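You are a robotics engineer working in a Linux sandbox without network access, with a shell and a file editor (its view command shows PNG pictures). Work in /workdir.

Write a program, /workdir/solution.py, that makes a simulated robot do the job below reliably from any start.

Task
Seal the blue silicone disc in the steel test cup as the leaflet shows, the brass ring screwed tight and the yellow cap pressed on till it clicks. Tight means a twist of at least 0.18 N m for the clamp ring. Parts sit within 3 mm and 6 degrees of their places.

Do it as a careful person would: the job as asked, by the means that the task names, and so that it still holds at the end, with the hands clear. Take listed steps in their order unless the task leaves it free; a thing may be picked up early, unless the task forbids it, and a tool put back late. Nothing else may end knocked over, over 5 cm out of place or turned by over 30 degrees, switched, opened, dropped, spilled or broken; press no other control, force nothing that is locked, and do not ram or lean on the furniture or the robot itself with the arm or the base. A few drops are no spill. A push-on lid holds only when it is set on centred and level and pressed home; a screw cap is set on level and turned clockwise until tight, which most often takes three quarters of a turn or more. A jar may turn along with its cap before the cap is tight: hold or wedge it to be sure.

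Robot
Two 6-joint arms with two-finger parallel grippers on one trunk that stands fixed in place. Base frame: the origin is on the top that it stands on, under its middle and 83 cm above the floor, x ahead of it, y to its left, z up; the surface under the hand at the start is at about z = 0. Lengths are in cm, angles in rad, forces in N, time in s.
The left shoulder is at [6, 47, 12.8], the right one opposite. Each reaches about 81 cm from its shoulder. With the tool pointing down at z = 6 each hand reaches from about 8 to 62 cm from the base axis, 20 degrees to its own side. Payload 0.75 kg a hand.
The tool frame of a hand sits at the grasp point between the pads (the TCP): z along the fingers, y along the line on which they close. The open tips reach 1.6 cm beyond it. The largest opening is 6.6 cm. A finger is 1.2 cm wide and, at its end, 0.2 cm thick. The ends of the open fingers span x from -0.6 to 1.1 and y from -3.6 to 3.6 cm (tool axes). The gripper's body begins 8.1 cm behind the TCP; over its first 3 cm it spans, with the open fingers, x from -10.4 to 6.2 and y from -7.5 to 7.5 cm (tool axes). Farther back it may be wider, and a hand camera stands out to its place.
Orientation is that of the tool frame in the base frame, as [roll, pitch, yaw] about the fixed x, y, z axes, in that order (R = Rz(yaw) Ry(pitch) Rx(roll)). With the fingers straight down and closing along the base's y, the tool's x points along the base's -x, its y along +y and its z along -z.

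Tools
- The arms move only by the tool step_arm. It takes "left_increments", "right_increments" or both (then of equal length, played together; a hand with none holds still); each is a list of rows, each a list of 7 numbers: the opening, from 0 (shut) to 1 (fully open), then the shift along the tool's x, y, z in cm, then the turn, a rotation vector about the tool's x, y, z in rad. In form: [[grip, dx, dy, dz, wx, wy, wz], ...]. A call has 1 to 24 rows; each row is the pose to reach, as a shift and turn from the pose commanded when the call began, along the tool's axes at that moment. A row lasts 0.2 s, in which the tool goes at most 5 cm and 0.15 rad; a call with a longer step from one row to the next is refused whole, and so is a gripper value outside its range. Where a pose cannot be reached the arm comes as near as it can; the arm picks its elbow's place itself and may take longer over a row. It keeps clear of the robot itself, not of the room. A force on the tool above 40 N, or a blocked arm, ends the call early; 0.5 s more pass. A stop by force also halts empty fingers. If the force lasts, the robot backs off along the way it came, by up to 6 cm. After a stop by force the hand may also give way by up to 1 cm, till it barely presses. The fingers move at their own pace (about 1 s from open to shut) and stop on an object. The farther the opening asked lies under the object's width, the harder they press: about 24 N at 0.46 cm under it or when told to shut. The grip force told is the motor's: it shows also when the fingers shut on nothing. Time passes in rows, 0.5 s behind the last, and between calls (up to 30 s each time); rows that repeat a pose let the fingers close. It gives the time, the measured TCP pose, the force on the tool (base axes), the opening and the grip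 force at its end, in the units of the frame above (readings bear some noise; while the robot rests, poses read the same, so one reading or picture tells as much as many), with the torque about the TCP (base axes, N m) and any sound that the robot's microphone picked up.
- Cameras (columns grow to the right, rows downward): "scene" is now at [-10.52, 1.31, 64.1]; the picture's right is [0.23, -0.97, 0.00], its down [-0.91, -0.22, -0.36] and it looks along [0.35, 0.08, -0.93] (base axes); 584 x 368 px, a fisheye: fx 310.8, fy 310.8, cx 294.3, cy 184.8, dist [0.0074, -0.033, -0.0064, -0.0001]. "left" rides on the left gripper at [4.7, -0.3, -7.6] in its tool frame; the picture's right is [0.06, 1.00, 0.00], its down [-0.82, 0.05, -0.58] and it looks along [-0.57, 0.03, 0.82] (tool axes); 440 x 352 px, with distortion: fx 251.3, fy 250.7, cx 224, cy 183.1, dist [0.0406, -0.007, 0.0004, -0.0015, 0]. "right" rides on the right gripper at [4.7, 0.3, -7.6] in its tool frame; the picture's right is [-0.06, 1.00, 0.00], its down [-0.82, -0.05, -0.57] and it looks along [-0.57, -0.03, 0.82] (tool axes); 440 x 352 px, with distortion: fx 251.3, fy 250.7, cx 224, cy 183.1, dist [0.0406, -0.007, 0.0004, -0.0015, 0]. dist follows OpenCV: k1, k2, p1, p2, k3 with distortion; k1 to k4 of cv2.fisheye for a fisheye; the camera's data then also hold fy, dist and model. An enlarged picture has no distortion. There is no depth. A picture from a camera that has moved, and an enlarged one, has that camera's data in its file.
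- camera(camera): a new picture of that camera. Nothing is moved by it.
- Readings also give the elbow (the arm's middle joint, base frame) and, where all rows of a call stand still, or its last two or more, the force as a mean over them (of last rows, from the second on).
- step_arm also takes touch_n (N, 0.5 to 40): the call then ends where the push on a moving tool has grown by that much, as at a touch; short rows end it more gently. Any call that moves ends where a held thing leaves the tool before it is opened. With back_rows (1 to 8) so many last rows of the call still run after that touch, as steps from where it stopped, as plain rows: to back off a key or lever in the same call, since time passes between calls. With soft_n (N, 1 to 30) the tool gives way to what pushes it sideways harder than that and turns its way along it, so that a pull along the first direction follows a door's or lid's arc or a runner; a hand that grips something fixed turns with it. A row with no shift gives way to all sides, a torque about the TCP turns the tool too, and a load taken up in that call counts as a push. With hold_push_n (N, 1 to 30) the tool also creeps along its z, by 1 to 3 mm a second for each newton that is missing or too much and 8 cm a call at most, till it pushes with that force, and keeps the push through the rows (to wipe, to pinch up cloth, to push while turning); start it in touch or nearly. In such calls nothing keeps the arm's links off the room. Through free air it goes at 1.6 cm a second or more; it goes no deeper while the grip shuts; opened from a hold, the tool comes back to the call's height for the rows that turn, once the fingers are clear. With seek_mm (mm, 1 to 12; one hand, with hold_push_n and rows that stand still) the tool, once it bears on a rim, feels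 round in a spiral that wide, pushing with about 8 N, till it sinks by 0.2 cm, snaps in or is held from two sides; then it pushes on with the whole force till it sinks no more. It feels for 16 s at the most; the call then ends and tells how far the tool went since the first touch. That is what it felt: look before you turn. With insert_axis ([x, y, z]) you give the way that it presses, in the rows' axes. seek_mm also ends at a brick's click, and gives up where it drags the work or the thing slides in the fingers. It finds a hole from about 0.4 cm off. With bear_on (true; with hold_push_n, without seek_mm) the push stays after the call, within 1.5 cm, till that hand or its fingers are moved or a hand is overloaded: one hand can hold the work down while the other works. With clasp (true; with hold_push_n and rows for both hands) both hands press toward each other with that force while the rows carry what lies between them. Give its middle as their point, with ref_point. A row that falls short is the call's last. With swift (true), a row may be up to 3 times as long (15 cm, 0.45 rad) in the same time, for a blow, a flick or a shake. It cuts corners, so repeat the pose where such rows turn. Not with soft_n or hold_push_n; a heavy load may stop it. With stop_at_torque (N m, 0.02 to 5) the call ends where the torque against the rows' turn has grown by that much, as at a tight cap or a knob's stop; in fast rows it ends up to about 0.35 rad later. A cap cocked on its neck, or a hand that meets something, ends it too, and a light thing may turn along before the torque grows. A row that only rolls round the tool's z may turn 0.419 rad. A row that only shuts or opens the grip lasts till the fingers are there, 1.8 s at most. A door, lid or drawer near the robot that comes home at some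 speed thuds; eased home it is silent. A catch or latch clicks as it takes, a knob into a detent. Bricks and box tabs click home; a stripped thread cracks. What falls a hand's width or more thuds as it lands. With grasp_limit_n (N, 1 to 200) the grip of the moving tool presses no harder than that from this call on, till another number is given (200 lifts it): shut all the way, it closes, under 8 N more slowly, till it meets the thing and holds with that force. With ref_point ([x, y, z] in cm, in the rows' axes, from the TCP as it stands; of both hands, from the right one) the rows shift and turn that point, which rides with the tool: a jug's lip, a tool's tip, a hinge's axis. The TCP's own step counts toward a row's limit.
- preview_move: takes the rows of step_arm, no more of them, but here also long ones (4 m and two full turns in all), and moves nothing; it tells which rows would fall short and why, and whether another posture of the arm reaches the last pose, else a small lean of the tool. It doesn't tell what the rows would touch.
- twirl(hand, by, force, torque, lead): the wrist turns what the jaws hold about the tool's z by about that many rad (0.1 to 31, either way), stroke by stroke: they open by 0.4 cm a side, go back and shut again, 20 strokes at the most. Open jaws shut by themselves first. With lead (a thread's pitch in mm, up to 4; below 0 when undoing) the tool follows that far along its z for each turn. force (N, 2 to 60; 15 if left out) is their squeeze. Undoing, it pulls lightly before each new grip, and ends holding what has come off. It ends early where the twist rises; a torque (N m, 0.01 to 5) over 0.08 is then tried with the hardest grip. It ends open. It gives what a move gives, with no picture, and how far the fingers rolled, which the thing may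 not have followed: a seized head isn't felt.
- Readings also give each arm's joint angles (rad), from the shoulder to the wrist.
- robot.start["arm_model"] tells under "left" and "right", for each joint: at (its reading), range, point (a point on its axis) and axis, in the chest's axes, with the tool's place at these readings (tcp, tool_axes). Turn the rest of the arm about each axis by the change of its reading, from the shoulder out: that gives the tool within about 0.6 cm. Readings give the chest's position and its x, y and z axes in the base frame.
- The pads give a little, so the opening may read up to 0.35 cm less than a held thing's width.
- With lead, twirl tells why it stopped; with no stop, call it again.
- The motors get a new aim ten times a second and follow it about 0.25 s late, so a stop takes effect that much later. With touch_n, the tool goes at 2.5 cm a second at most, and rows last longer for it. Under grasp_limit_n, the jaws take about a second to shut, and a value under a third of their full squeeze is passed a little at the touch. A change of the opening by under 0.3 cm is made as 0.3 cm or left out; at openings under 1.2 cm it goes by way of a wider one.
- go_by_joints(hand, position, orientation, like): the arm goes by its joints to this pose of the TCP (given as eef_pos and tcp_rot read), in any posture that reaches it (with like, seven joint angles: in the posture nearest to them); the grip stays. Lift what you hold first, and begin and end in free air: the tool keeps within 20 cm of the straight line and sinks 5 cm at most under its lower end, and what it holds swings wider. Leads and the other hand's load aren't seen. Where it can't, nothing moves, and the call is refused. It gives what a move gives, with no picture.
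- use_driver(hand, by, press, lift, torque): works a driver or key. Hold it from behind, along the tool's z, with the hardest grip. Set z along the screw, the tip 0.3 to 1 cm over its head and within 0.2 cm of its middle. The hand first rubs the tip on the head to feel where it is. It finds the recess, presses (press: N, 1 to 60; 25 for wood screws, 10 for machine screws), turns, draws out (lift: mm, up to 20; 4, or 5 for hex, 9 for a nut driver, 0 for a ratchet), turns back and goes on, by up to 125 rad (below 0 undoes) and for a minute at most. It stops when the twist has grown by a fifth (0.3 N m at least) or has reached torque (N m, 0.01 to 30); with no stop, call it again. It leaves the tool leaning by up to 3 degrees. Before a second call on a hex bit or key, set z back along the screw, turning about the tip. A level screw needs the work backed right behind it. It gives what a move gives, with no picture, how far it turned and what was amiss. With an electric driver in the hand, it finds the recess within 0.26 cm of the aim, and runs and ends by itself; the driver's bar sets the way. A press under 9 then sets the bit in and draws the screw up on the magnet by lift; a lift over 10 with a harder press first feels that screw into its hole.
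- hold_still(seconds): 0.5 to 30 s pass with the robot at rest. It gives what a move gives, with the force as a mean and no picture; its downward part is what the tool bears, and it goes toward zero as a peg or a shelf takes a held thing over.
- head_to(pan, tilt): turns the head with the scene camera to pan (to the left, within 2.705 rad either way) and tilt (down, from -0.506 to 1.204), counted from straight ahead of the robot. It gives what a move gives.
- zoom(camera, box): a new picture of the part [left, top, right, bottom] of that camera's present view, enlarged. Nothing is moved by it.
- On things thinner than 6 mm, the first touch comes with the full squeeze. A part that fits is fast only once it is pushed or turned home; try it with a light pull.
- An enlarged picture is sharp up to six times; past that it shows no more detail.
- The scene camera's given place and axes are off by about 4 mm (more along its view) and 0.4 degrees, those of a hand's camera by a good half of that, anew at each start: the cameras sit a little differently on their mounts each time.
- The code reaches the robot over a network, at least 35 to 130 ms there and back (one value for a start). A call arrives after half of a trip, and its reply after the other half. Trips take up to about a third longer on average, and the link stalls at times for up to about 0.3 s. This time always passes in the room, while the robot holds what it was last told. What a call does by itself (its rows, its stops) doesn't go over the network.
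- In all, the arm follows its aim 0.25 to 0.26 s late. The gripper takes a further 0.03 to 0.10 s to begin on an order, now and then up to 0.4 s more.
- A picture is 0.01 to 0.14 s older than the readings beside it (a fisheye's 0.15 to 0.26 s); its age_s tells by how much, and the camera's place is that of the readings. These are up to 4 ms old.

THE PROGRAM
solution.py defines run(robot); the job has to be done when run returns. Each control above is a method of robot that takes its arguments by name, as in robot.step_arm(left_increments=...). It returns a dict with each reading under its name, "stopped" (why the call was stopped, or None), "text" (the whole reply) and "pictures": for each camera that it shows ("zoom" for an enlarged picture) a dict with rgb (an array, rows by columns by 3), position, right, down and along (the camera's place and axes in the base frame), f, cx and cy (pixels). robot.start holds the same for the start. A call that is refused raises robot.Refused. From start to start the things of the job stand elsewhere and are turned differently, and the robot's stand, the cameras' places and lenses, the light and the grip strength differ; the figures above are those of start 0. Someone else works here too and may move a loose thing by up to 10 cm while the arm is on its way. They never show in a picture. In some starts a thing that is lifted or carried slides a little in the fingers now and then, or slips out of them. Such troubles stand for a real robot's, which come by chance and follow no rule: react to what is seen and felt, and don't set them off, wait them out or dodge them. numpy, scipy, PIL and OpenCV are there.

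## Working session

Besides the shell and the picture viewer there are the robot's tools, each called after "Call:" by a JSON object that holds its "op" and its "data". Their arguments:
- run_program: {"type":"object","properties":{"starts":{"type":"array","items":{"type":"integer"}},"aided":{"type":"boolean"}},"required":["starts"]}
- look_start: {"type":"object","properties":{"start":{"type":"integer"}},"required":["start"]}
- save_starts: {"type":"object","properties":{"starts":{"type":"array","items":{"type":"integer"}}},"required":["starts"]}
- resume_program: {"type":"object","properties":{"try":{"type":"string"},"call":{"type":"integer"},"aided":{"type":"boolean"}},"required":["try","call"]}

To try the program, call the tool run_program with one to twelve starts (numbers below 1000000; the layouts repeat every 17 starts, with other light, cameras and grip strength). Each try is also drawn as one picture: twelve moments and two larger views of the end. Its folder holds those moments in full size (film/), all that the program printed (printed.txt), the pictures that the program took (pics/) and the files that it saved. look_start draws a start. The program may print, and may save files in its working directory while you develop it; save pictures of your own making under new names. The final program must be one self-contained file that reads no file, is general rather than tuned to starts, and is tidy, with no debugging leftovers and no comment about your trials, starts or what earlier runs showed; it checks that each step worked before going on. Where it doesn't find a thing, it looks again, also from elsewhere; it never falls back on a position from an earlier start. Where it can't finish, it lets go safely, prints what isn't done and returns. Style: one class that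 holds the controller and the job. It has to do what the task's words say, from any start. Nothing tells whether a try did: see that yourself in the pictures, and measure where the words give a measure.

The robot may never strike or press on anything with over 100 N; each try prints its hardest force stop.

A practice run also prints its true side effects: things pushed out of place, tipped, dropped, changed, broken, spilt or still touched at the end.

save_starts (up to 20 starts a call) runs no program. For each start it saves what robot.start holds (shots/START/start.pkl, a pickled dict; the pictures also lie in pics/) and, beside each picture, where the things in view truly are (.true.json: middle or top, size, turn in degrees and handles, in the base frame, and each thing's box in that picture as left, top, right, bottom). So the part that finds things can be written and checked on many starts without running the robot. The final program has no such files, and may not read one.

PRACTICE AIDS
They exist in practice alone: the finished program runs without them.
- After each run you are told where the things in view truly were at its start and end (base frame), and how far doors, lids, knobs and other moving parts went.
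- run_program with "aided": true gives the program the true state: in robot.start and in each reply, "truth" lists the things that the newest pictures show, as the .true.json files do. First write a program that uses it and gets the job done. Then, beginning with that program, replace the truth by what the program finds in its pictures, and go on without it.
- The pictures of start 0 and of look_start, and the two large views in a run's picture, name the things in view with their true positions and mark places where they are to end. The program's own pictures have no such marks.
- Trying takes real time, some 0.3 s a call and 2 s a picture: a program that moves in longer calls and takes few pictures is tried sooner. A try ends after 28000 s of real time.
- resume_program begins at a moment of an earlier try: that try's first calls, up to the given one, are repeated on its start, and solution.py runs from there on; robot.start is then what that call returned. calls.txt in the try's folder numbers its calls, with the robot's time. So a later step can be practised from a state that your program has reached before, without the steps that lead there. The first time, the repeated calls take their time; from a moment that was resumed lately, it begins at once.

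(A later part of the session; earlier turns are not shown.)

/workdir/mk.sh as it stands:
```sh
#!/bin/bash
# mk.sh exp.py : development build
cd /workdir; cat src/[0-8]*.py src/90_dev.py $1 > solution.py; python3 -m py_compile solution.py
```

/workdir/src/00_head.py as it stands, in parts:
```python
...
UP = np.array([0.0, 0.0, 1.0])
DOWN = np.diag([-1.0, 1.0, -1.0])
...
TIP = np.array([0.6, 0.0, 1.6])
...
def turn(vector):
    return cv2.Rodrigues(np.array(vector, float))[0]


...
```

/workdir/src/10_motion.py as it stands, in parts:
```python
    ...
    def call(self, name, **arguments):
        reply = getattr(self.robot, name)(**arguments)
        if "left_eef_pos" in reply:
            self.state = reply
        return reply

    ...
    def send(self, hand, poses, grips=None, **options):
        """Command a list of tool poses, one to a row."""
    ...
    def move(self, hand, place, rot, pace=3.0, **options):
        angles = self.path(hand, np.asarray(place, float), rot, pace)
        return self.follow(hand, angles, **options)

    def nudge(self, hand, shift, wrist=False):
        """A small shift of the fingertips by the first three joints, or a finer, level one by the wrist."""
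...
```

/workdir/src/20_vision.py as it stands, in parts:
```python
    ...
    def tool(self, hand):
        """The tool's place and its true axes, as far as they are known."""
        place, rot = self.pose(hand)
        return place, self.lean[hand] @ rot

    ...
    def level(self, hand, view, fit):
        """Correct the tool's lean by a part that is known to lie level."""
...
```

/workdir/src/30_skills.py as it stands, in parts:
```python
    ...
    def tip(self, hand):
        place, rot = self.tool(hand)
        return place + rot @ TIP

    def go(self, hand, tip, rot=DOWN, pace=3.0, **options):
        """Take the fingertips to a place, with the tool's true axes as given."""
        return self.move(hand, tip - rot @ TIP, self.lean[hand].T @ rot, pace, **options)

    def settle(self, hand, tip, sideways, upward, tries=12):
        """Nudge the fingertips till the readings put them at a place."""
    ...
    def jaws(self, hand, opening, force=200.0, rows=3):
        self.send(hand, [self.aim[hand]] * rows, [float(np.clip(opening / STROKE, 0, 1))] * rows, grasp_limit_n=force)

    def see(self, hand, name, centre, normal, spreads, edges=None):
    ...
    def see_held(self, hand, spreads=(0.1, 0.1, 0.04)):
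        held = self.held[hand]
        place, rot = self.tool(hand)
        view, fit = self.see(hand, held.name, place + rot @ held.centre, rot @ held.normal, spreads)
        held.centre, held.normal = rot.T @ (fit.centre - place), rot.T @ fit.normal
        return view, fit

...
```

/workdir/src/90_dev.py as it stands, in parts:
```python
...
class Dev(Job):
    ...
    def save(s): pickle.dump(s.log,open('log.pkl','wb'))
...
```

```bash
cd /workdir
cat > p3.py <<'E'
def run(robot):
    j=Dev(robot)
    j.call('head_to',pan=0,tilt=1.2)
    j.move('right',[22,-36,25],DOWN); j.move('left',[22,34,25],DOWN)
    T=j.call('camera',camera='scene')['truth']
    top=lambda n,k=0:[np.r_[t['centre'][:2],t['foot_top_z'][1]] for t in T if t['name']==n][k]
    h='left'; cup=top('desiccant capsule')
    j.go(h,cup+4*UP)
    v,f=j.see(h,'capsule',cup,UP,(.8,.4,.05)); j.level(h,v,f); off=f.centre-cup
    name='gasket'
    trials=[(0,0,0,0,3),(4,0,0,0,3),(-4,0,0,0,3),(0,20,0,0,3),(0,-20,0,0,3),(0,0,0,.45,3),(0,0,0,-.45,3),(0,0,6,0,3),(0,0,12,0,3),(0,0,0,0,200),(0,0,0,0,12),(0,0,0,0,1),(8,0,0,0,3),(0,0,0,.6,3),(0,0,0,-.6,3),(0,0,0,0,1)]
    for k,(roll,pitch,yaw,dx,force) in enumerate(trials):
        g0=top('flat gasket',k//8); g=g0+off; depth=.62
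        Rt=turn(np.radians([0,0,yaw]))@turn(np.radians([roll,pitch,0]))@DOWN
        j.grip[h]=.8; j.go(h,g+1.5*UP,Rt); v,f=j.see(h,name,g,UP,(.5,.3,.03))
        if f.quality<.6: print('skip'); continue
        if pitch: depth=.55
        j.go(h,f.centre-depth*UP+[dx,0,0],Rt,pace=.7); v,f=j.see(h,name,f.centre,UP,(.2,.1,.03)); j.settle(h,f.centre-depth*UP+[dx,0,0],.07,.07,7)
        j.jaws(h,0,force,8); p,R=j.tool(h); t0=j.tip(h)
        j.held[h]=SimpleNamespace(name=name,centre=R.T@(f.centre-p)*[1,0,1],normal=R.T@f.normal)
        yw=lambda r:[t['yaw'] for t in r['truth'] if t['name']=='flat gasket' and np.hypot(*(t['centre'][:2]-g0[:2]))<2]
        s0=(j.state['left_opening'],j.state['left_finger_force'],yw(j.state)); j.see_held(h); c0=j.held[h].centre
        j.nudge(h,np.array([0,0,.42])); up=j.tip(h)-t0; j.send(h,[j.aim[h]]*5); j.see_held(h,(.15,.2,.04)); j.send(h,[j.aim[h]])
        print('TRIAL',(roll,pitch,yaw,dx,force),'at',c0-TIP,'up',up,'slip',j.held[h].centre-c0,s0,(j.state['left_opening'],j.state['left_finger_force'],yw(j.state)))
        j.settle(h,t0+.15*UP,.07,.15,4)
        j.jaws(h,5.4,force); j.held[h]=None; j.go(h,t0+2.5*UP,Rt)
    j.save()
E
./mk.sh p3.py
```

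```text
(no output)
```

Call:
{"op": "run_program", "data": {"starts": [12], "aided": true}}

```text
start 12: the program ran to its end; ended at 273 s after 191 calls; force stops 0; side effects: none; picture: runs/024_start12/film.png
truly, at the start (base frame, cm): test cup middle [26.6, -2.7, 2.2], turned -9.0 degrees; desiccant capsule middle [30.9, 19.7, 1.8], turned -89.0 degrees; flat gasket middle [23.4, 19.7, 1.7], turned -89.0 degrees; silicone disc middle [23.4, 11.7, 1.7], turned -89.0 degrees; flat gasket middle [30.9, 11.7, 1.7], turned -89.0 degrees; slip ring middle [18.1, -16.6, 2.0], turned -106.0 degrees; clamp ring middle [27.9, -27.3, 1.8], turned -119.0 degrees; dust cap middle [18.7, -3.8, 0.6], turned -39.0 degrees; parts board middle [26.4, 15.7, 0.9], turned -89.0 degrees; parts board middle [19.9, -21.3, 0.9], turned -106.0 degrees; table sign middle [54.0, 28.0, 5.5], turned -174.0 degrees; sealed pad case middle [32.2, -42.5, 1.6], turned -86.0 degrees; sealed button tin middle [23.5, -42.5, 1.7], turned -97.0 degrees; parts board middle [27.0, -42.5, 0.4], turned -90.0 degrees; leaflet middle [70.4, -1.5, 13.3], turned -92.0 degrees
truly, at the end (base frame, cm): test cup middle [26.6, -2.7, 2.2], turned -9.0 degrees; desiccant capsule middle [31.2, 19.8, 1.8], turned -91.0 degrees; flat gasket middle [23.6, 20.1, 1.7], turned -97.0 degrees; silicone disc middle [23.7, 12.0, 1.7], turned -90.0 degrees; flat gasket middle [28.1, 11.3, 1.4], turned 162.0 degrees; slip ring middle [18.1, -16.6, 2.0], turned -106.0 degrees; clamp ring middle [27.9, -27.3, 1.8], turned -119.0 degrees; dust cap middle [18.7, -3.8, 0.6], turned -39.0 degrees; parts board middle [26.6, 15.9, 0.9], turned -91.0 degrees; sealed button tin middle [23.5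, -42.5, 1.7], turned -97.0 degrees; parts board middle [27.0, -42.5, 0.4], turned -90.0 degrees; sealed pad case middle [32.2, -42.5, 1.6], turned -86.0 degrees; table sign middle [54.0, 28.0, 5.5], turned -174.0 degrees; parts board middle [19.9, -21.3, 0.9], turned -106.0 degrees; leaflet middle [70.4, -1.5, 13.3], turned -92.0 degrees; sixth island drawer middle [8.2, -16.0, -17.1], slid to 0.0 (shut 0.0, open 36.0)
truly, parts that move: sixth island drawer slides from 0 (shut) to 360 (open) mm: 0 at the start, 0 to 0 on the way, 0 at the end
l-TIP [-0.08 -0.15  1.14] tilt [0.04 0.87] q 0.92 seen 1.00 at [23.2  19.12  1.69]
129 190s gasket in tool-TIP [ 0.06  0.06 -0.62] tilt [0.14 1.21] q 0.84 seen 1.00 at [23.18 19.12  1.72]
  settled 8,-0 4,-1
132 195s gasket in tool-TIP [-0.02  0.02 -0.6 ] tilt [0.22 1.15] q 0.87 seen 0.82 at [23.18 19.25  1.72]
135 199s gasket in tool-TIP [ 0.01  0.01 -0.13] tilt [0.07 2.59] q 0.87 seen 0.84 at [23.17 19.12  1.81]
TRIAL (0, 0, 6, 0, 3) at [-0.02  0.02 -0.6 ] up [ 0.02 -0.12  0.56] slip [ 0.03 -0.01  0.47] (4.16, 2.3, [-98.0]) (4.13, 5.7, [-97.0])
  settled 14,-42 7,-15 4,-14
142 209s gasket in tool-TIP [ 0.24 -0.24  1.04] tilt [-0.14  0.33] q 0.92 seen 1.00 at [30.55 11.04  1.71]
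144 211s gasket in tool-TIP [-0.19 -0.06 -0.53] tilt [0.03 0.38] q 0.83 seen 1.00 at [30.54 10.96  1.73]
  UNSETTLED 19,-9 13,12 24,9 7,10 4,7 14,-1 9,-2
153 225s gasket in tool-TIP [-0.05  0.01 -0.57] tilt [-0.13  0.43] q 0.83 seen 0.82 at [30.56 11.02  1.74]
156 229s gasket in tool-TIP [-0.15  0.01 -0.07] tilt [0.65 0.54] q 0.90 seen 0.84 at [30.66 10.95  1.75]
TRIAL (0, 0, 12, 0, 3) at [-0.05  0.01 -0.57] up [-0.   -0.07  0.49] slip [-0.09 -0.    0.5 ] (4.16, 2.9, [-91.0]) (4.1, 5.6, [-85.0])
  settled 10,-37 8,-28 7,-25 3,6
164 240s gasket in tool-TIP [-0.01 -0.08  1.11] tilt [0.65 0.2 ] q 0.89 seen 1.00 at [30.7  11.06  1.71]
166 242s gasket in tool-TIP [-0.12 -0.13 -0.8 ] tilt [0.66 0.49] q 0.80 seen 1.00 at [30.67 11.07  1.71]
  settled 19,18 5,-20 10,-14 0,-1
171 250s gasket in tool-TIP [ 0.02  0.   -0.63] tilt [0.78 0.  ] q 0.77 seen 0.81 at [30.72 11.02  1.74]
174 253s gasket in tool-TIP [-0.02  0.02 -0.48] tilt [ 1.16 -0.04] q 0.20 seen 0.78 at [30.59 11.26  1.79]
TRIAL (0, 0, 0, 0, 200) at [ 0.02  0.   -0.63] up [-0.16  0.22  0.19] slip [-0.03  0.02  0.15] (4.06, 33.0, [-86.0]) (3.52, 32.0, [])
  settled 28,-6 7,-6 4,-7
181 262s gasket in tool-TIP [ 0.2  -0.06  2.41] tilt [1.71 0.53] q 0.20 seen 1.00 at [30.6  10.93  0.66]
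skip
183 264s gasket in tool-TIP [ 0.06 -0.24  2.23] tilt [1.07 0.34] q 0.20 seen 1.00 at [30.58 10.94  0.81]
skip
185 266s gasket in tool-TIP [ 0.09 -0.55  2.34] tilt [1.27 0.1 ] q 0.23 seen 1.00 at [30.63 11.07  0.7 ]
skip
187 269s gasket in tool-TIP [ 0.09 -0.18  2.44] tilt [1.74 0.68] q 0.29 seen 1.00 at [30.58 10.94  0.54]
skip
189 271s gasket in tool-TIP [-0.27 -0.03  2.24] tilt [ 0.62 -0.68] q 0.24 seen 1.00 at [30.94 11.26  0.81]
skip
191 273s gasket in tool-TIP [0.29 0.05 2.02] tilt [ 0.49 -0.17] q 0.24 seen 1.00 at [30.5  11.12  1.23]
skip
```

```bash
cd /workdir; d=$(ls -d runs/* | tail -1); echo $d; grep -E "TRIAL|skip|STOP" $d/printed.txt | cut -c1-200
```

```text
runs/024_start12
TRIAL (0, 0, 0, 0, 3) at [-0.08  0.01 -0.57] up [-0.12  0.11  0.33] slip [-0.08  0.01  0.27] (4.16, 5.2, [-90.0]) (4.13, 4.6, [-92.0])
TRIAL (4, 0, 0, 0, 3) at [ 0.06  0.02 -0.61] up [-0.06 -0.    0.42] slip [-0.21 -0.    0.34] (4.13, 3.4, [-91.0]) (4.06, 4.1, [-98.0])
TRIAL (-4, 0, 0, 0, 3) at [ 0.03  0.02 -0.58] up [-0.14 -0.01  0.4 ] slip [ 0.02 -0.01  0.32] (4.1, 3.9, [-97.0]) (4.1, 5.5, [-97.0])
TRIAL (0, 20, 0, 0, 3) at [ 0.1   0.01 -0.51] up [0.02 0.01 0.48] slip [-0.15  0.    0.42] (4.1, 3.9, [-98.0]) (4.1, 3.7, [-98.0])
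TRIAL (0, -20, 0, 0, 3) at [-0.27  0.   -0.41] up [-0.01 -0.05  0.46] slip [0.26 0.01 0.24] (4.1, 4.1, [-97.0]) (4.1, 5.8, [-97.0])
TRIAL (0, 0, 0, 0.45, 3) at [ 0.33  0.02 -0.56] up [ 0.07 -0.14  0.4 ] slip [ 0.01 -0.    0.35] (4.1, 4.4, [-98.0]) (4.1, 3.7, [-98.0])
TRIAL (0, 0, 0, -0.45, 3) at [-0.39  0.02 -0.64] up [ 0.13 -0.07  0.47] slip [ 0.03 -0.    0.42] (4.1, 4.6, [-98.0]) (4.1, 4.9, [-97.0])
TRIAL (0, 0, 6, 0, 3) at [-0.02  0.02 -0.6 ] up [ 0.02 -0.12  0.56] slip [ 0.03 -0.01  0.47] (4.16, 2.3, [-98.0]) (4.13, 5.7, [-97.0])
TRIAL (0, 0, 12, 0, 3) at [-0.05  0.01 -0.57] up [-0.   -0.07  0.49] slip [-0.09 -0.    0.5 ] (4.16, 2.9, [-91.0]) (4.1, 5.6, [-85.0])
TRIAL (0, 0, 0, 0, 200) at [ 0.02  0.   -0.63] up [-0.16  0.22  0.19] slip [-0.03  0.02  0.15] (4.06, 33.0, [-86.0]) (3.52, 32.0, [])
skip
skip
skip
skip
skip
skip
```

```bash
cd /workdir
cat > p3.py <<'E'
def run(robot):
    j=Dev(robot)
    j.call('head_to',pan=0,tilt=1.2)
    j.move('right',[22,-36,25],DOWN); j.move('left',[22,34,25],DOWN)
    T=j.call('camera',camera='scene')['truth']
    top=lambda n,k=0:[np.r_[t['centre'][:2],t['foot_top_z'][1]] for t in T if t['name']==n][k]
    h='left'; cup=top('desiccant capsule')
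    st=lambda:'%.2f/%.1f'%(j.state['left_opening'],j.state['left_finger_force'])
    out=[]
    for w in np.arange(4.05,4.26,.02):
        j.jaws(h,4.9,200,1); j.jaws(h,w,200,1); out.append('%.2f:'%w+st())
    print('FREE',*out)
    j.go(h,cup+4*UP)
    v,f=j.see(h,'capsule',cup,UP,(.8,.4,.05)); j.level(h,v,f); off=f.centre-cup
    name='gasket'; g=top('flat gasket',0)+off; depth=.5
    j.grip[h]=.8; j.go(h,g+2*UP); v,f=j.see(h,name,g,UP,(.5,.3,.015))
    j.go(h,f.centre-depth*UP,pace=.7); v,f=j.see(h,name,f.centre,UP,(.2,.1,.015)); j.settle(h,f.centre-depth*UP,.06,.1)
    def more(n=2):
        o=[st()]
        for _ in range(n): j.send(h,[j.aim[h]]); o.append(st())
        return o
    for w0 in np.arange(4.5,4.75,.025):
        j.jaws(h,5.2,200,1); j.jaws(h,w0,200,1); s=st(); j.jaws(h,0,1,4); print('FROM %.3f'%w0,s,*more())
    for w in np.arange(4.08,4.23,.015):
        j.jaws(h,4.8,200,1); j.jaws(h,w,1,4); print('TO %.3f'%w,*more())
    for w in np.arange(4.12,4.23,.015):
        j.jaws(h,4.8,200,1); j.jaws(h,w,200,2); s=st(); j.jaws(h,0,1,4); print('TO+SHUT %.3f'%w,s,*more())
    j.jaws(h,5.2,200,1); j.go(h,g+4*UP)
    j.save()
E
./mk.sh p3.py
```

```text
(no output)
```

Call:
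{"op": "run_program", "data": {"starts": [12], "aided": true}}

```text
start 12: the program ran to its end; ended at 213 s after 172 calls; force stops 0; side effects: none; picture: runs/025_start12/film.png
truly, at the start (base frame, cm): test cup middle [26.6, -2.7, 2.2], turned -9.0 degrees; desiccant capsule middle [30.9, 19.7, 1.8], turned -89.0 degrees; flat gasket middle [23.4, 19.7, 1.7], turned -89.0 degrees; silicone disc middle [23.4, 11.7, 1.7], turned -89.0 degrees; flat gasket middle [30.9, 11.7, 1.7], turned -89.0 degrees; slip ring middle [18.1, -16.6, 2.0], turned -106.0 degrees; clamp ring middle [27.9, -27.3, 1.8], turned -119.0 degrees; dust cap middle [18.7, -3.8, 0.6], turned -39.0 degrees; parts board middle [26.4, 15.7, 0.9], turned -89.0 degrees; parts board middle [19.9, -21.3, 0.9], turned -106.0 degrees; table sign middle [54.0, 28.0, 5.5], turned -174.0 degrees; sealed pad case middle [32.2, -42.5, 1.6], turned -86.0 degrees; sealed button tin middle [23.5, -42.5, 1.7], turned -97.0 degrees; parts board middle [27.0, -42.5, 0.4], turned -90.0 degrees; leaflet middle [70.4, -1.5, 13.3], turned -92.0 degrees
truly, at the end (base frame, cm): test cup middle [26.6, -2.7, 2.2], turned -9.0 degrees; desiccant capsule middle [30.9, 19.7, 1.8], turned -89.0 degrees; flat gasket middle [23.5, 19.7, 1.7], turned -93.0 degrees; silicone disc middle [23.4, 11.7, 1.7], turned -89.0 degrees; flat gasket middle [30.9, 11.7, 1.7], turned -89.0 degrees; slip ring middle [18.1, -16.6, 2.0], turned -106.0 degrees; clamp ring middle [27.9, -27.3, 1.8], turned -119.0 degrees; dust cap middle [18.7, -3.8, 0.6], turned -39.0 degrees; parts board middle [26.4, 15.7, 0.9], turned -89.0 degrees; sealed button tin middle [23.5, -42.5, 1.7], turned -97.0 degrees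; parts board middle [27.0, -42.5, 0.4], turned -90.0 degrees; sealed pad case middle [32.2, -42.5, 1.6], turned -86.0 degrees; parts board middle [19.9, -21.3, 0.9], turned -106.0 degrees; table sign middle [54.0, 28.0, 5.5], turned -174.0 degrees; rubber strip middle [35.0, 60.0, 1.9], turned 180.0 degrees; parts board middle [35.0, 60.5, 0.8], turned 180.0 degrees
FREE 4.05:4.10/0.1 4.07:4.10/0.0 4.09:4.10/0.0 4.11:4.10/0.1 4.13:4.10/0.0 4.15:4.19/0.1 4.17:4.19/0.0 4.19:4.19/0.0 4.21:4.19/0.1 4.23:4.19/0.2 4.25:4.29/0.1
  calibrate (np.float64(0.96875), array([-0.11,  0.05,  0.76]))
28 37s capsule in tool-TIP [-0.09 -0.15  4.02] tilt [-3.36  0.14] q 0.83 seen 1.00 at [31.04 19.16  2.38]
30 40s gasket in tool-TIP [ 0.34 -0.44  1.76] tilt [0.03 0.45] q 0.99 seen 1.00 at [23.03 18.85  1.57]
32 43s gasket in tool-TIP [-0.04 -0.17 -0.7 ] tilt [0.26 0.57] q 0.79 seen 1.00 at [23.03 18.79  1.59]
  settled 19,20 32,-18 15,5 8,1 6,1
FROM 4.500 4.51/0.0 4.19/2.2 4.19/2.3 4.19/2.0
FROM 4.525 4.58/0.1 4.16/3.2 4.16/3.4 4.16/3.7
FROM 4.550 4.58/0.0 4.19/0.4 4.19/0.9 4.19/1.0
FROM 4.575 4.58/0.1 4.16/2.7 4.16/3.2 4.16/3.4
FROM 4.600 4.58/0.0 4.19/0.7 4.19/1.1 4.19/1.0
FROM 4.625 4.58/0.1 4.16/3.4 4.16/3.8 4.16/3.3
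FROM 4.650 4.67/0.0 4.16/3.7 4.16/3.7 4.16/3.3
FROM 4.675 4.67/0.0 4.16/3.5 4.16/3.3 4.16/3.2
FROM 4.700 4.67/0.1 4.16/3.2 4.16/3.5 4.16/3.3
FROM 4.725 4.77/0.1 4.16/3.5 4.16/2.7 4.16/3.3
TO 4.080 4.16/3.3 4.16/3.7 4.16/2.9
TO 4.095 4.16/3.3 4.16/3.2 4.16/3.1
TO 4.110 4.16/2.7 4.16/3.2 4.16/3.2
TO 4.125 4.16/3.3 4.16/3.3 4.16/3.2
TO 4.140 4.16/3.2 4.16/3.4 4.16/3.4
TO 4.155 4.16/3.6 4.16/3.0 4.16/3.3
TO 4.170 4.16/2.8 4.16/3.1 4.16/2.7
TO 4.185 4.16/3.5 4.16/3.2 4.16/3.3
TO 4.200 4.19/0.5 4.19/0.2 4.19/0.6
TO 4.215 4.16/2.8 4.16/2.7 4.16/3.1
TO 4.230 4.16/3.3 4.16/2.7 4.16/2.7
132 STOPPED stopped in row 2 (left hand): the held thing left the tool; the commanded pose is now the measured one
TO+SHUT 4.120 4.06/30.7 4.16/3.6 4.16/3.3 4.16/3.2
TO+SHUT 4.135 4.19/0.3 4.19/0.2 4.19/0.7 4.19/0.8
TO+SHUT 4.150 4.19/0.5 4.16/2.7 4.16/2.9 4.16/3.5
TO+SHUT 4.165 4.16/0.1 4.16/2.4 4.16/3.0 4.16/1.9
TO+SHUT 4.180 4.16/0.8 4.16/1.2 4.16/1.1 4.16/1.1
TO+SHUT 4.195 4.19/0.8 4.16/3.2 4.16/2.8 4.16/3.0
TO+SHUT 4.210 4.26/0.2 4.16/3.7 4.16/3.6 4.16/3.2
TO+SHUT 4.225 4.26/0.0 4.16/3.9 4.16/3.6 4.16/3.6
```

```bash
cd /workdir; d=$(ls -d runs/* | tail -1); echo $d; grep -E "FREE|FROM|TO|STOP" $d/printed.txt | cut -c1-220
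```

```text
runs/025_start12
FREE 4.05:4.10/0.1 4.07:4.10/0.0 4.09:4.10/0.0 4.11:4.10/0.1 4.13:4.10/0.0 4.15:4.19/0.1 4.17:4.19/0.0 4.19:4.19/0.0 4.21:4.19/0.1 4.23:4.19/0.2 4.25:4.29/0.1
FROM 4.500 4.51/0.0 4.19/2.2 4.19/2.3 4.19/2.0
FROM 4.525 4.58/0.1 4.16/3.2 4.16/3.4 4.16/3.7
FROM 4.550 4.58/0.0 4.19/0.4 4.19/0.9 4.19/1.0
FROM 4.575 4.58/0.1 4.16/2.7 4.16/3.2 4.16/3.4
FROM 4.600 4.58/0.0 4.19/0.7 4.19/1.1 4.19/1.0
FROM 4.625 4.58/0.1 4.16/3.4 4.16/3.8 4.16/3.3
FROM 4.650 4.67/0.0 4.16/3.7 4.16/3.7 4.16/3.3
FROM 4.675 4.67/0.0 4.16/3.5 4.16/3.3 4.16/3.2
FROM 4.700 4.67/0.1 4.16/3.2 4.16/3.5 4.16/3.3
FROM 4.725 4.77/0.1 4.16/3.5 4.16/2.7 4.16/3.3
TO 4.080 4.16/3.3 4.16/3.7 4.16/2.9
TO 4.095 4.16/3.3 4.16/3.2 4.16/3.1
TO 4.110 4.16/2.7 4.16/3.2 4.16/3.2
TO 4.125 4.16/3.3 4.16/3.3 4.16/3.2
TO 4.140 4.16/3.2 4.16/3.4 4.16/3.4
TO 4.155 4.16/3.6 4.16/3.0 4.16/3.3
TO 4.170 4.16/2.8 4.16/3.1 4.16/2.7
TO 4.185 4.16/3.5 4.16/3.2 4.16/3.3
TO 4.200 4.19/0.5 4.19/0.2 4.19/0.6
TO 4.215 4.16/2.8 4.16/2.7 4.16/3.1
TO 4.230 4.16/3.3 4.16/2.7 4.16/2.7
132 STOPPED stopped in row 2 (left hand): the held thing left the tool; the commanded pose is now the measured one
TO+SHUT 4.120 4.06/30.7 4.16/3.6 4.16/3.3 4.16/3.2
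TO+SHUT 4.135 4.19/0.3 4.19/0.2 4.19/0.7 4.19/0.8
TO+SHUT 4.150 4.19/0.5 4.16/2.7 4.16/2.9 4.16/3.5
TO+SHUT 4.165 4.16/0.1 4.16/2.4 4.16/3.0 4.16/1.9
TO+SHUT 4.180 4.16/0.8 4.16/1.2 4.16/1.1 4.16/1.1
TO+SHUT 4.195 4.19/0.8 4.16/3.2 4.16/2.8 4.16/3.0
TO+SHUT 4.210 4.26/0.2 4.16/3.7 4.16/3.6 4.16/3.2
TO+SHUT 4.225 4.26/0.0 4.16/3.9 4.16/3.6 4.16/3.6
```

```bash
cd /workdir; ls; cat mk.sh; wc -l src/*.py
```

```text
F.pkl
__pycache__
a1.py
base.py
e1.py
e2.py
e3.py
e4.py
e5.py
e6.py
e7.py
f1.py
g1.py
g2.py
kin.py
mk.sh
mont.py
n1.py
n2.py
off.py
p1.py
p2.py
p3.py
p4.py
pics
runs
s1.py
s2.py
s3.py
shots
solution.py
src
start0
t1.py
t2.py
tab.py
vis.py
#!/bin/bash
# mk.sh exp.py : development build
cd /workdir; cat src/[0-8]*.py src/90_dev.py $1 > solution.py; python3 -m py_compile solution.py
   86 src/00_head.py
  145 src/10_motion.py
  199 src/20_vision.py
   91 src/30_skills.py
   22 src/90_dev.py
  543 total
```

```bash
cd /workdir; cat src/00_head.py src/10_motion.py
```

```text
from types import SimpleNamespace

import cv2
import numpy as np
from scipy.optimize import least_squares
from scipy.spatial.transform import Rotation

HANDS = ("left", "right")
JOINTS = [0, 1, 3, 4, 5, 6]
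UP = np.array([0.0, 0.0, 1.0])
DOWN = np.diag([-1.0, 1.0, -1.0])
FRICTION = np.array([6.0, 16.0, 14.0, 5.0, 5.0, 5.5]) * 1e-3
STROKE = 6.6
TIP = np.array([0.6, 0.0, 1.6])
# A finger's outline in the tool frame, y counted from half the opening.
FINGER = np.array([[1.41, 0.86, 0.0], [1.11, 0.14, 1.6], [1.11, -0.02, 1.6], [0.12, -0.03, 1.57], [-0.63, 0.18, -0.5]])

# The circular edges of each part: radius, height from the part's top, and the side that they are on:
# outer (1) or inner (-1), doubled for an edge that shows only where it is the part's outline.
EDGES = {
    "cup": [(2.36, 0, 1), (2.26, 0, -1), (2.145, -0.155, -1), (2.6, -1.39, 1), (2.7, -1.51, 1),
            (2.145, -1.1, -1), (1.69, -1.1, -1), (1.6, -1.215, -1)],
    "capsule": [(1.22, 0, 1), (1.35, 0, 1), (1.5, -0.18, 1), (1.5, -1.9, 1)],
    "gasket": [(2.1, 0, 2), (1.59, 0, -2), (2.1, -0.2, 1)],
    "disc": [(2.1, 0, 1)],
    "slip ring": [(2.1, -0.07, 1), (1.585, -0.07, -1), (2.1, -0.63, 1)],
    "clamp ring": [(1.63, 0, -1), (1.85, 0, 1), (1.945, -0.146, 1), (1.945, -0.8, 1), (2.8, -0.8, 1)],
    "cap": [(2.2, 0, 1), (2.3, -0.13, 1), (2.3, -1.19, 1)],
}
# Width and height; how far under its top the fingertips take it, and how hard (N).
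PARTS = {name: SimpleNamespace(width=w, height=h, depth=d, force=f) for name, (w, h, d, f) in {
    "cup": (5.4, 4.4, 2.2, 15.0),
    "capsule": (3.0, 2.0, 0.75, 6.0),
    "gasket": (4.2, 0.2, 0.32, 3.0),
    "disc": (4.2, 0.2, 0.32, 3.0),
    "slip ring": (4.2, 0.7, 0.45, 6.0),
    "clamp ring": (5.8, 2.3, 1.8, 15.0),
    "cap": (4.6, 1.2, 0.7, 8.0),
}.items()}


def turn(vector):
    return cv2.Rodrigues(np.array(vector, float))[0]


def turn_of(matrix):
    return Rotation.from_matrix(matrix).as_rotvec()


def unit(vector):
    return vector / np.linalg.norm(vector, axis=-1, keepdims=True)


def tilt_to(normal):
    """The shortest turn that takes the vertical to this direction."""
    return turn(np.array([-normal[1], normal[0], 0.0]) / np.sinc(np.arccos(min(normal[2], 1.0)) / np.pi))


def project(view, points):
    local = (points - view.place) @ view.axes.T
    return view.middle + view.f * local[..., :2] / local[..., 2:]


def sample(image, pixels):
    pixels = np.asarray(pixels, np.float32)
    flat = pixels.reshape(-1, pixels.shape[-2], 2)
    values = cv2.remap(image, flat[..., 0], flat[..., 1], cv2.INTER_LINEAR, borderMode=cv2.BORDER_REPLICATE)
    return values.reshape(pixels.shape[:-1] + image.shape[2:])


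class Job:
    def __init__(self, robot):
        self.robot = robot
        self.state = robot.start
        self.model = robot.start["arm_model"]
        self.chest = np.array(robot.start["chest position"], float)
        self.grip = {h: 1.0 for h in HANDS}
        self.aim = {h: self.pose(h) for h in HANDS}
        # per joint: the middle and the half width of its dead band, and their covariance
        self.band = {h: np.stack([np.zeros(6), FRICTION], 1) for h in HANDS}
        self.band_cov = {h: np.array([np.diag([1e-4, (w / 3) ** 2]) for w in FRICTION]) for h in HANDS}
        # the turn from the tool's axes as read to its true axes
        self.lean = {h: np.eye(3) for h in HANDS}
        self.mount = {h: self.camera_mount(h) for h in HANDS}
        self.held = {h: None for h in HANDS}

    # ------------------------------------------------------------ kinematics

    def call(self, name, **arguments):
        reply = getattr(self.robot, name)(**arguments)
        if "left_eef_pos" in reply:
            self.state = reply
        return reply

    def pose(self, hand):
        """The tool's place and axes as the motors tell them."""
        return (np.array(self.state[hand + "_eef_pos"], float),
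                Rotation.from_euler("xyz", self.state[hand + "_tcp_rot"]).as_matrix())

    def forward(self, hand, q):
        """Tool place, tool axes and Jacobian at these joint angles."""
        model = self.model[hand]
        rot, shift, axes, points = np.eye(3), self.chest.copy(), [], []
        for angle, j in zip(q, JOINTS):
            axis, point = unit(np.array(model["axis"][j])), np.array(model["point"][j])
            axes.append(rot @ axis)
            points.append(rot @ point + shift)
            step = cv2.Rodrigues(axis * (angle - model["at"][j]))[0]
            shift, rot = rot @ (point - step @ point) + shift, rot @ step
        place = rot @ model["tcp"] + shift
        jacobian = np.vstack([np.cross(axes, place - np.array(points)).T, np.array(axes).T])
        return place, rot @ np.array(model["tool_axes"]).T, jacobian

    def inverse(self, hand, place, rot, q):
        """Joint angles near q for a tool pose, or None where it is out of reach."""
        limits = np.array(self.model[hand]["range"])[JOINTS]
        q = np.array(q, float)
        for _ in range(40):
            at, axes, jacobian = self.forward(hand, q)
            change = np.linalg.lstsq(jacobian, np.r_[place - at, turn_of(rot @ axes.T)], rcond=None)[0]
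            size = np.abs(change).max()
            if size < 1e-5:
                return q
            q = np.clip(q + change * min(1.0, 0.3 / size), limits[:, 0], limits[:, 1])
        return None

    def joints(self, hand):
        """Joint angles, refined by the tool's pose since both readings are rounded."""
        q = np.array(self.state[hand + "_joint angles"])[JOINTS]
        place, rot = self.pose(hand)
        at, axes, jacobian = self.forward(hand, q)
        weight = np.array([200.0] * 3 + [1500.0] * 3)
        miss = np.r_[place - at, turn_of(rot @ axes.T)] * weight
        system = np.vstack([jacobian * weight[:, None], 1500.0 * np.eye(6)])
        return q + np.linalg.lstsq(system, np.r_[miss, np.zeros(6)], rcond=None)[0]

    # ---------------------------------------------------------------- motion

    def send(self, hand, poses, grips=None, **options):
        """Command a list of tool poses, one to a row."""
        grips = [self.grip[hand]] * len(poses) if grips is None else grips
        for first in range(0, len(poses), 24):
            place, rot = self.aim[hand]
            part = list(zip(poses[first:first + 24], grips[first:first + 24]))
            rows = [[float(v) for v in (grip, *(rot.T @ (p - place)), *turn_of(rot.T @ r))]
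                    for (p, r), grip in part]
            reply = self.call("step_arm", **{hand + "_increments": rows}, **options)
            self.aim[hand], self.grip[hand] = part[-1]
            if reply["stopped"]:
                self.lost_aim(hand)
                break
        return reply

    def lost_aim(self, hand):
        """After a stop or a built-in routine the commanded pose is known only roughly."""
        self.aim[hand] = self.forward(hand, self.joints(hand) - self.band[hand][:, 0])[:2]
        self.band_cov[hand][:, 0, 0] += 4e-4

    def path(self, hand, place, rot, pace):
        """Joint angles along the straight way to a pose, easing in and out."""
        q = self.joints(hand)
        start, axes = self.forward(hand, q)[:2]
        swing = turn_of(rot @ axes.T)
        count = int(np.ceil(1.5 * max(np.linalg.norm(place - start) / pace, np.linalg.norm(swing) / 0.12, 0.1)))
        angles = [q]
        for share in np.arange(1, count + 1) / count:
            share = share * share * (3 - 2 * share)
            q = self.inverse(hand, start + share * (place - start), turn(share * swing) @ axes, q)
            if q is None:
                return None
            angles.append(q)
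        return np.array(angles)

    def follow(self, hand, angles, least=6e-4, **options):
        """Drive the joints along a path, leading each by its dead band, then relax them."""
        middle, width = self.band[hand].T
        idle = self.inverse(hand, *self.aim[hand], angles[0])
        idle = angles[0] - middle if idle is None else idle
        sense, aims = np.zeros(6), []
        reached = angles[0].copy()
        for q in angles[1:]:
            moving = np.abs(q - reached) > least
            sense = np.where(moving, np.sign(q - reached), sense)
            reached = np.where(moving, q, reached)
            aims.append(np.where(sense, q - middle + sense * width, idle))
        rest = np.where(sense, angles[-1] - middle, idle)
        poses = [self.forward(hand, q)[:2] for q in aims + [aims[-1]] * 2 + [rest]]
        reply = self.send(hand, self.thin(self.aim[hand], poses), **options)
        if not reply["stopped"]:
            self.learn(hand, self.joints(hand) - aims[-1], sense, np.abs(angles[-1] - angles[0]).max())
        return reply

    @staticmethod
    def thin(start, poses):
        """Split steps that are too long for one row."""
        result = []
        for place, rot in poses:
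            swing = turn_of(rot @ start[1].T)
            count = int(max(np.linalg.norm(place - start[0]) / 4.8, np.linalg.norm(swing) / 0.145)) + 1
            result += [(start[0] + (place - start[0]) * k / count, turn(swing * k / count) @ start[1])
                       for k in range(1, count + 1)]
            start = place, rot
        return result

    def learn(self, hand, lag, sense, travel):
        """Kalman update of each joint's dead band from how far it trailed its command."""
        for j in range(6):
            cov = self.band_cov[hand][j]
            cov += np.diag([(0.02 * travel) ** 2 + 3e-7, (0.005 * travel) ** 2 + 1e-7])
            if sense[j]:
                row = np.array([1.0, -sense[j]])
                gain = cov @ row / (row @ cov @ row + 2e-6)
                self.band[hand][j] += gain * (lag[j] - row @ self.band[hand][j])
                cov -= np.outer(gain, row @ cov)
        self.band[hand][:, 1] = np.clip(self.band[hand][:, 1], 0.3 * FRICTION, 2.5 * FRICTION)

    def move(self, hand, place, rot, pace=3.0, **options):
        angles = self.path(hand, np.asarray(place, float), rot, pace)
        return self.follow(hand, angles, **options)

    def nudge(self, hand, shift, wrist=False):
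        """A small shift of the fingertips by the first three joints, or a finer, level one by the wrist."""
        q = self.joints(hand)
        _, rot, jacobian = self.forward(hand, q)
        rates = jacobian[:3] + np.cross(jacobian[3:].T, rot @ TIP).T
        change = np.zeros(6)
        if wrist:
            change[3:5] = np.linalg.solve(rates[:2, 3:5], shift[:2])
        else:
            change[:3] = np.linalg.solve(rates[:, :3], shift)
        return self.follow(hand, np.array([q, q + change]), least=1e-3)
```

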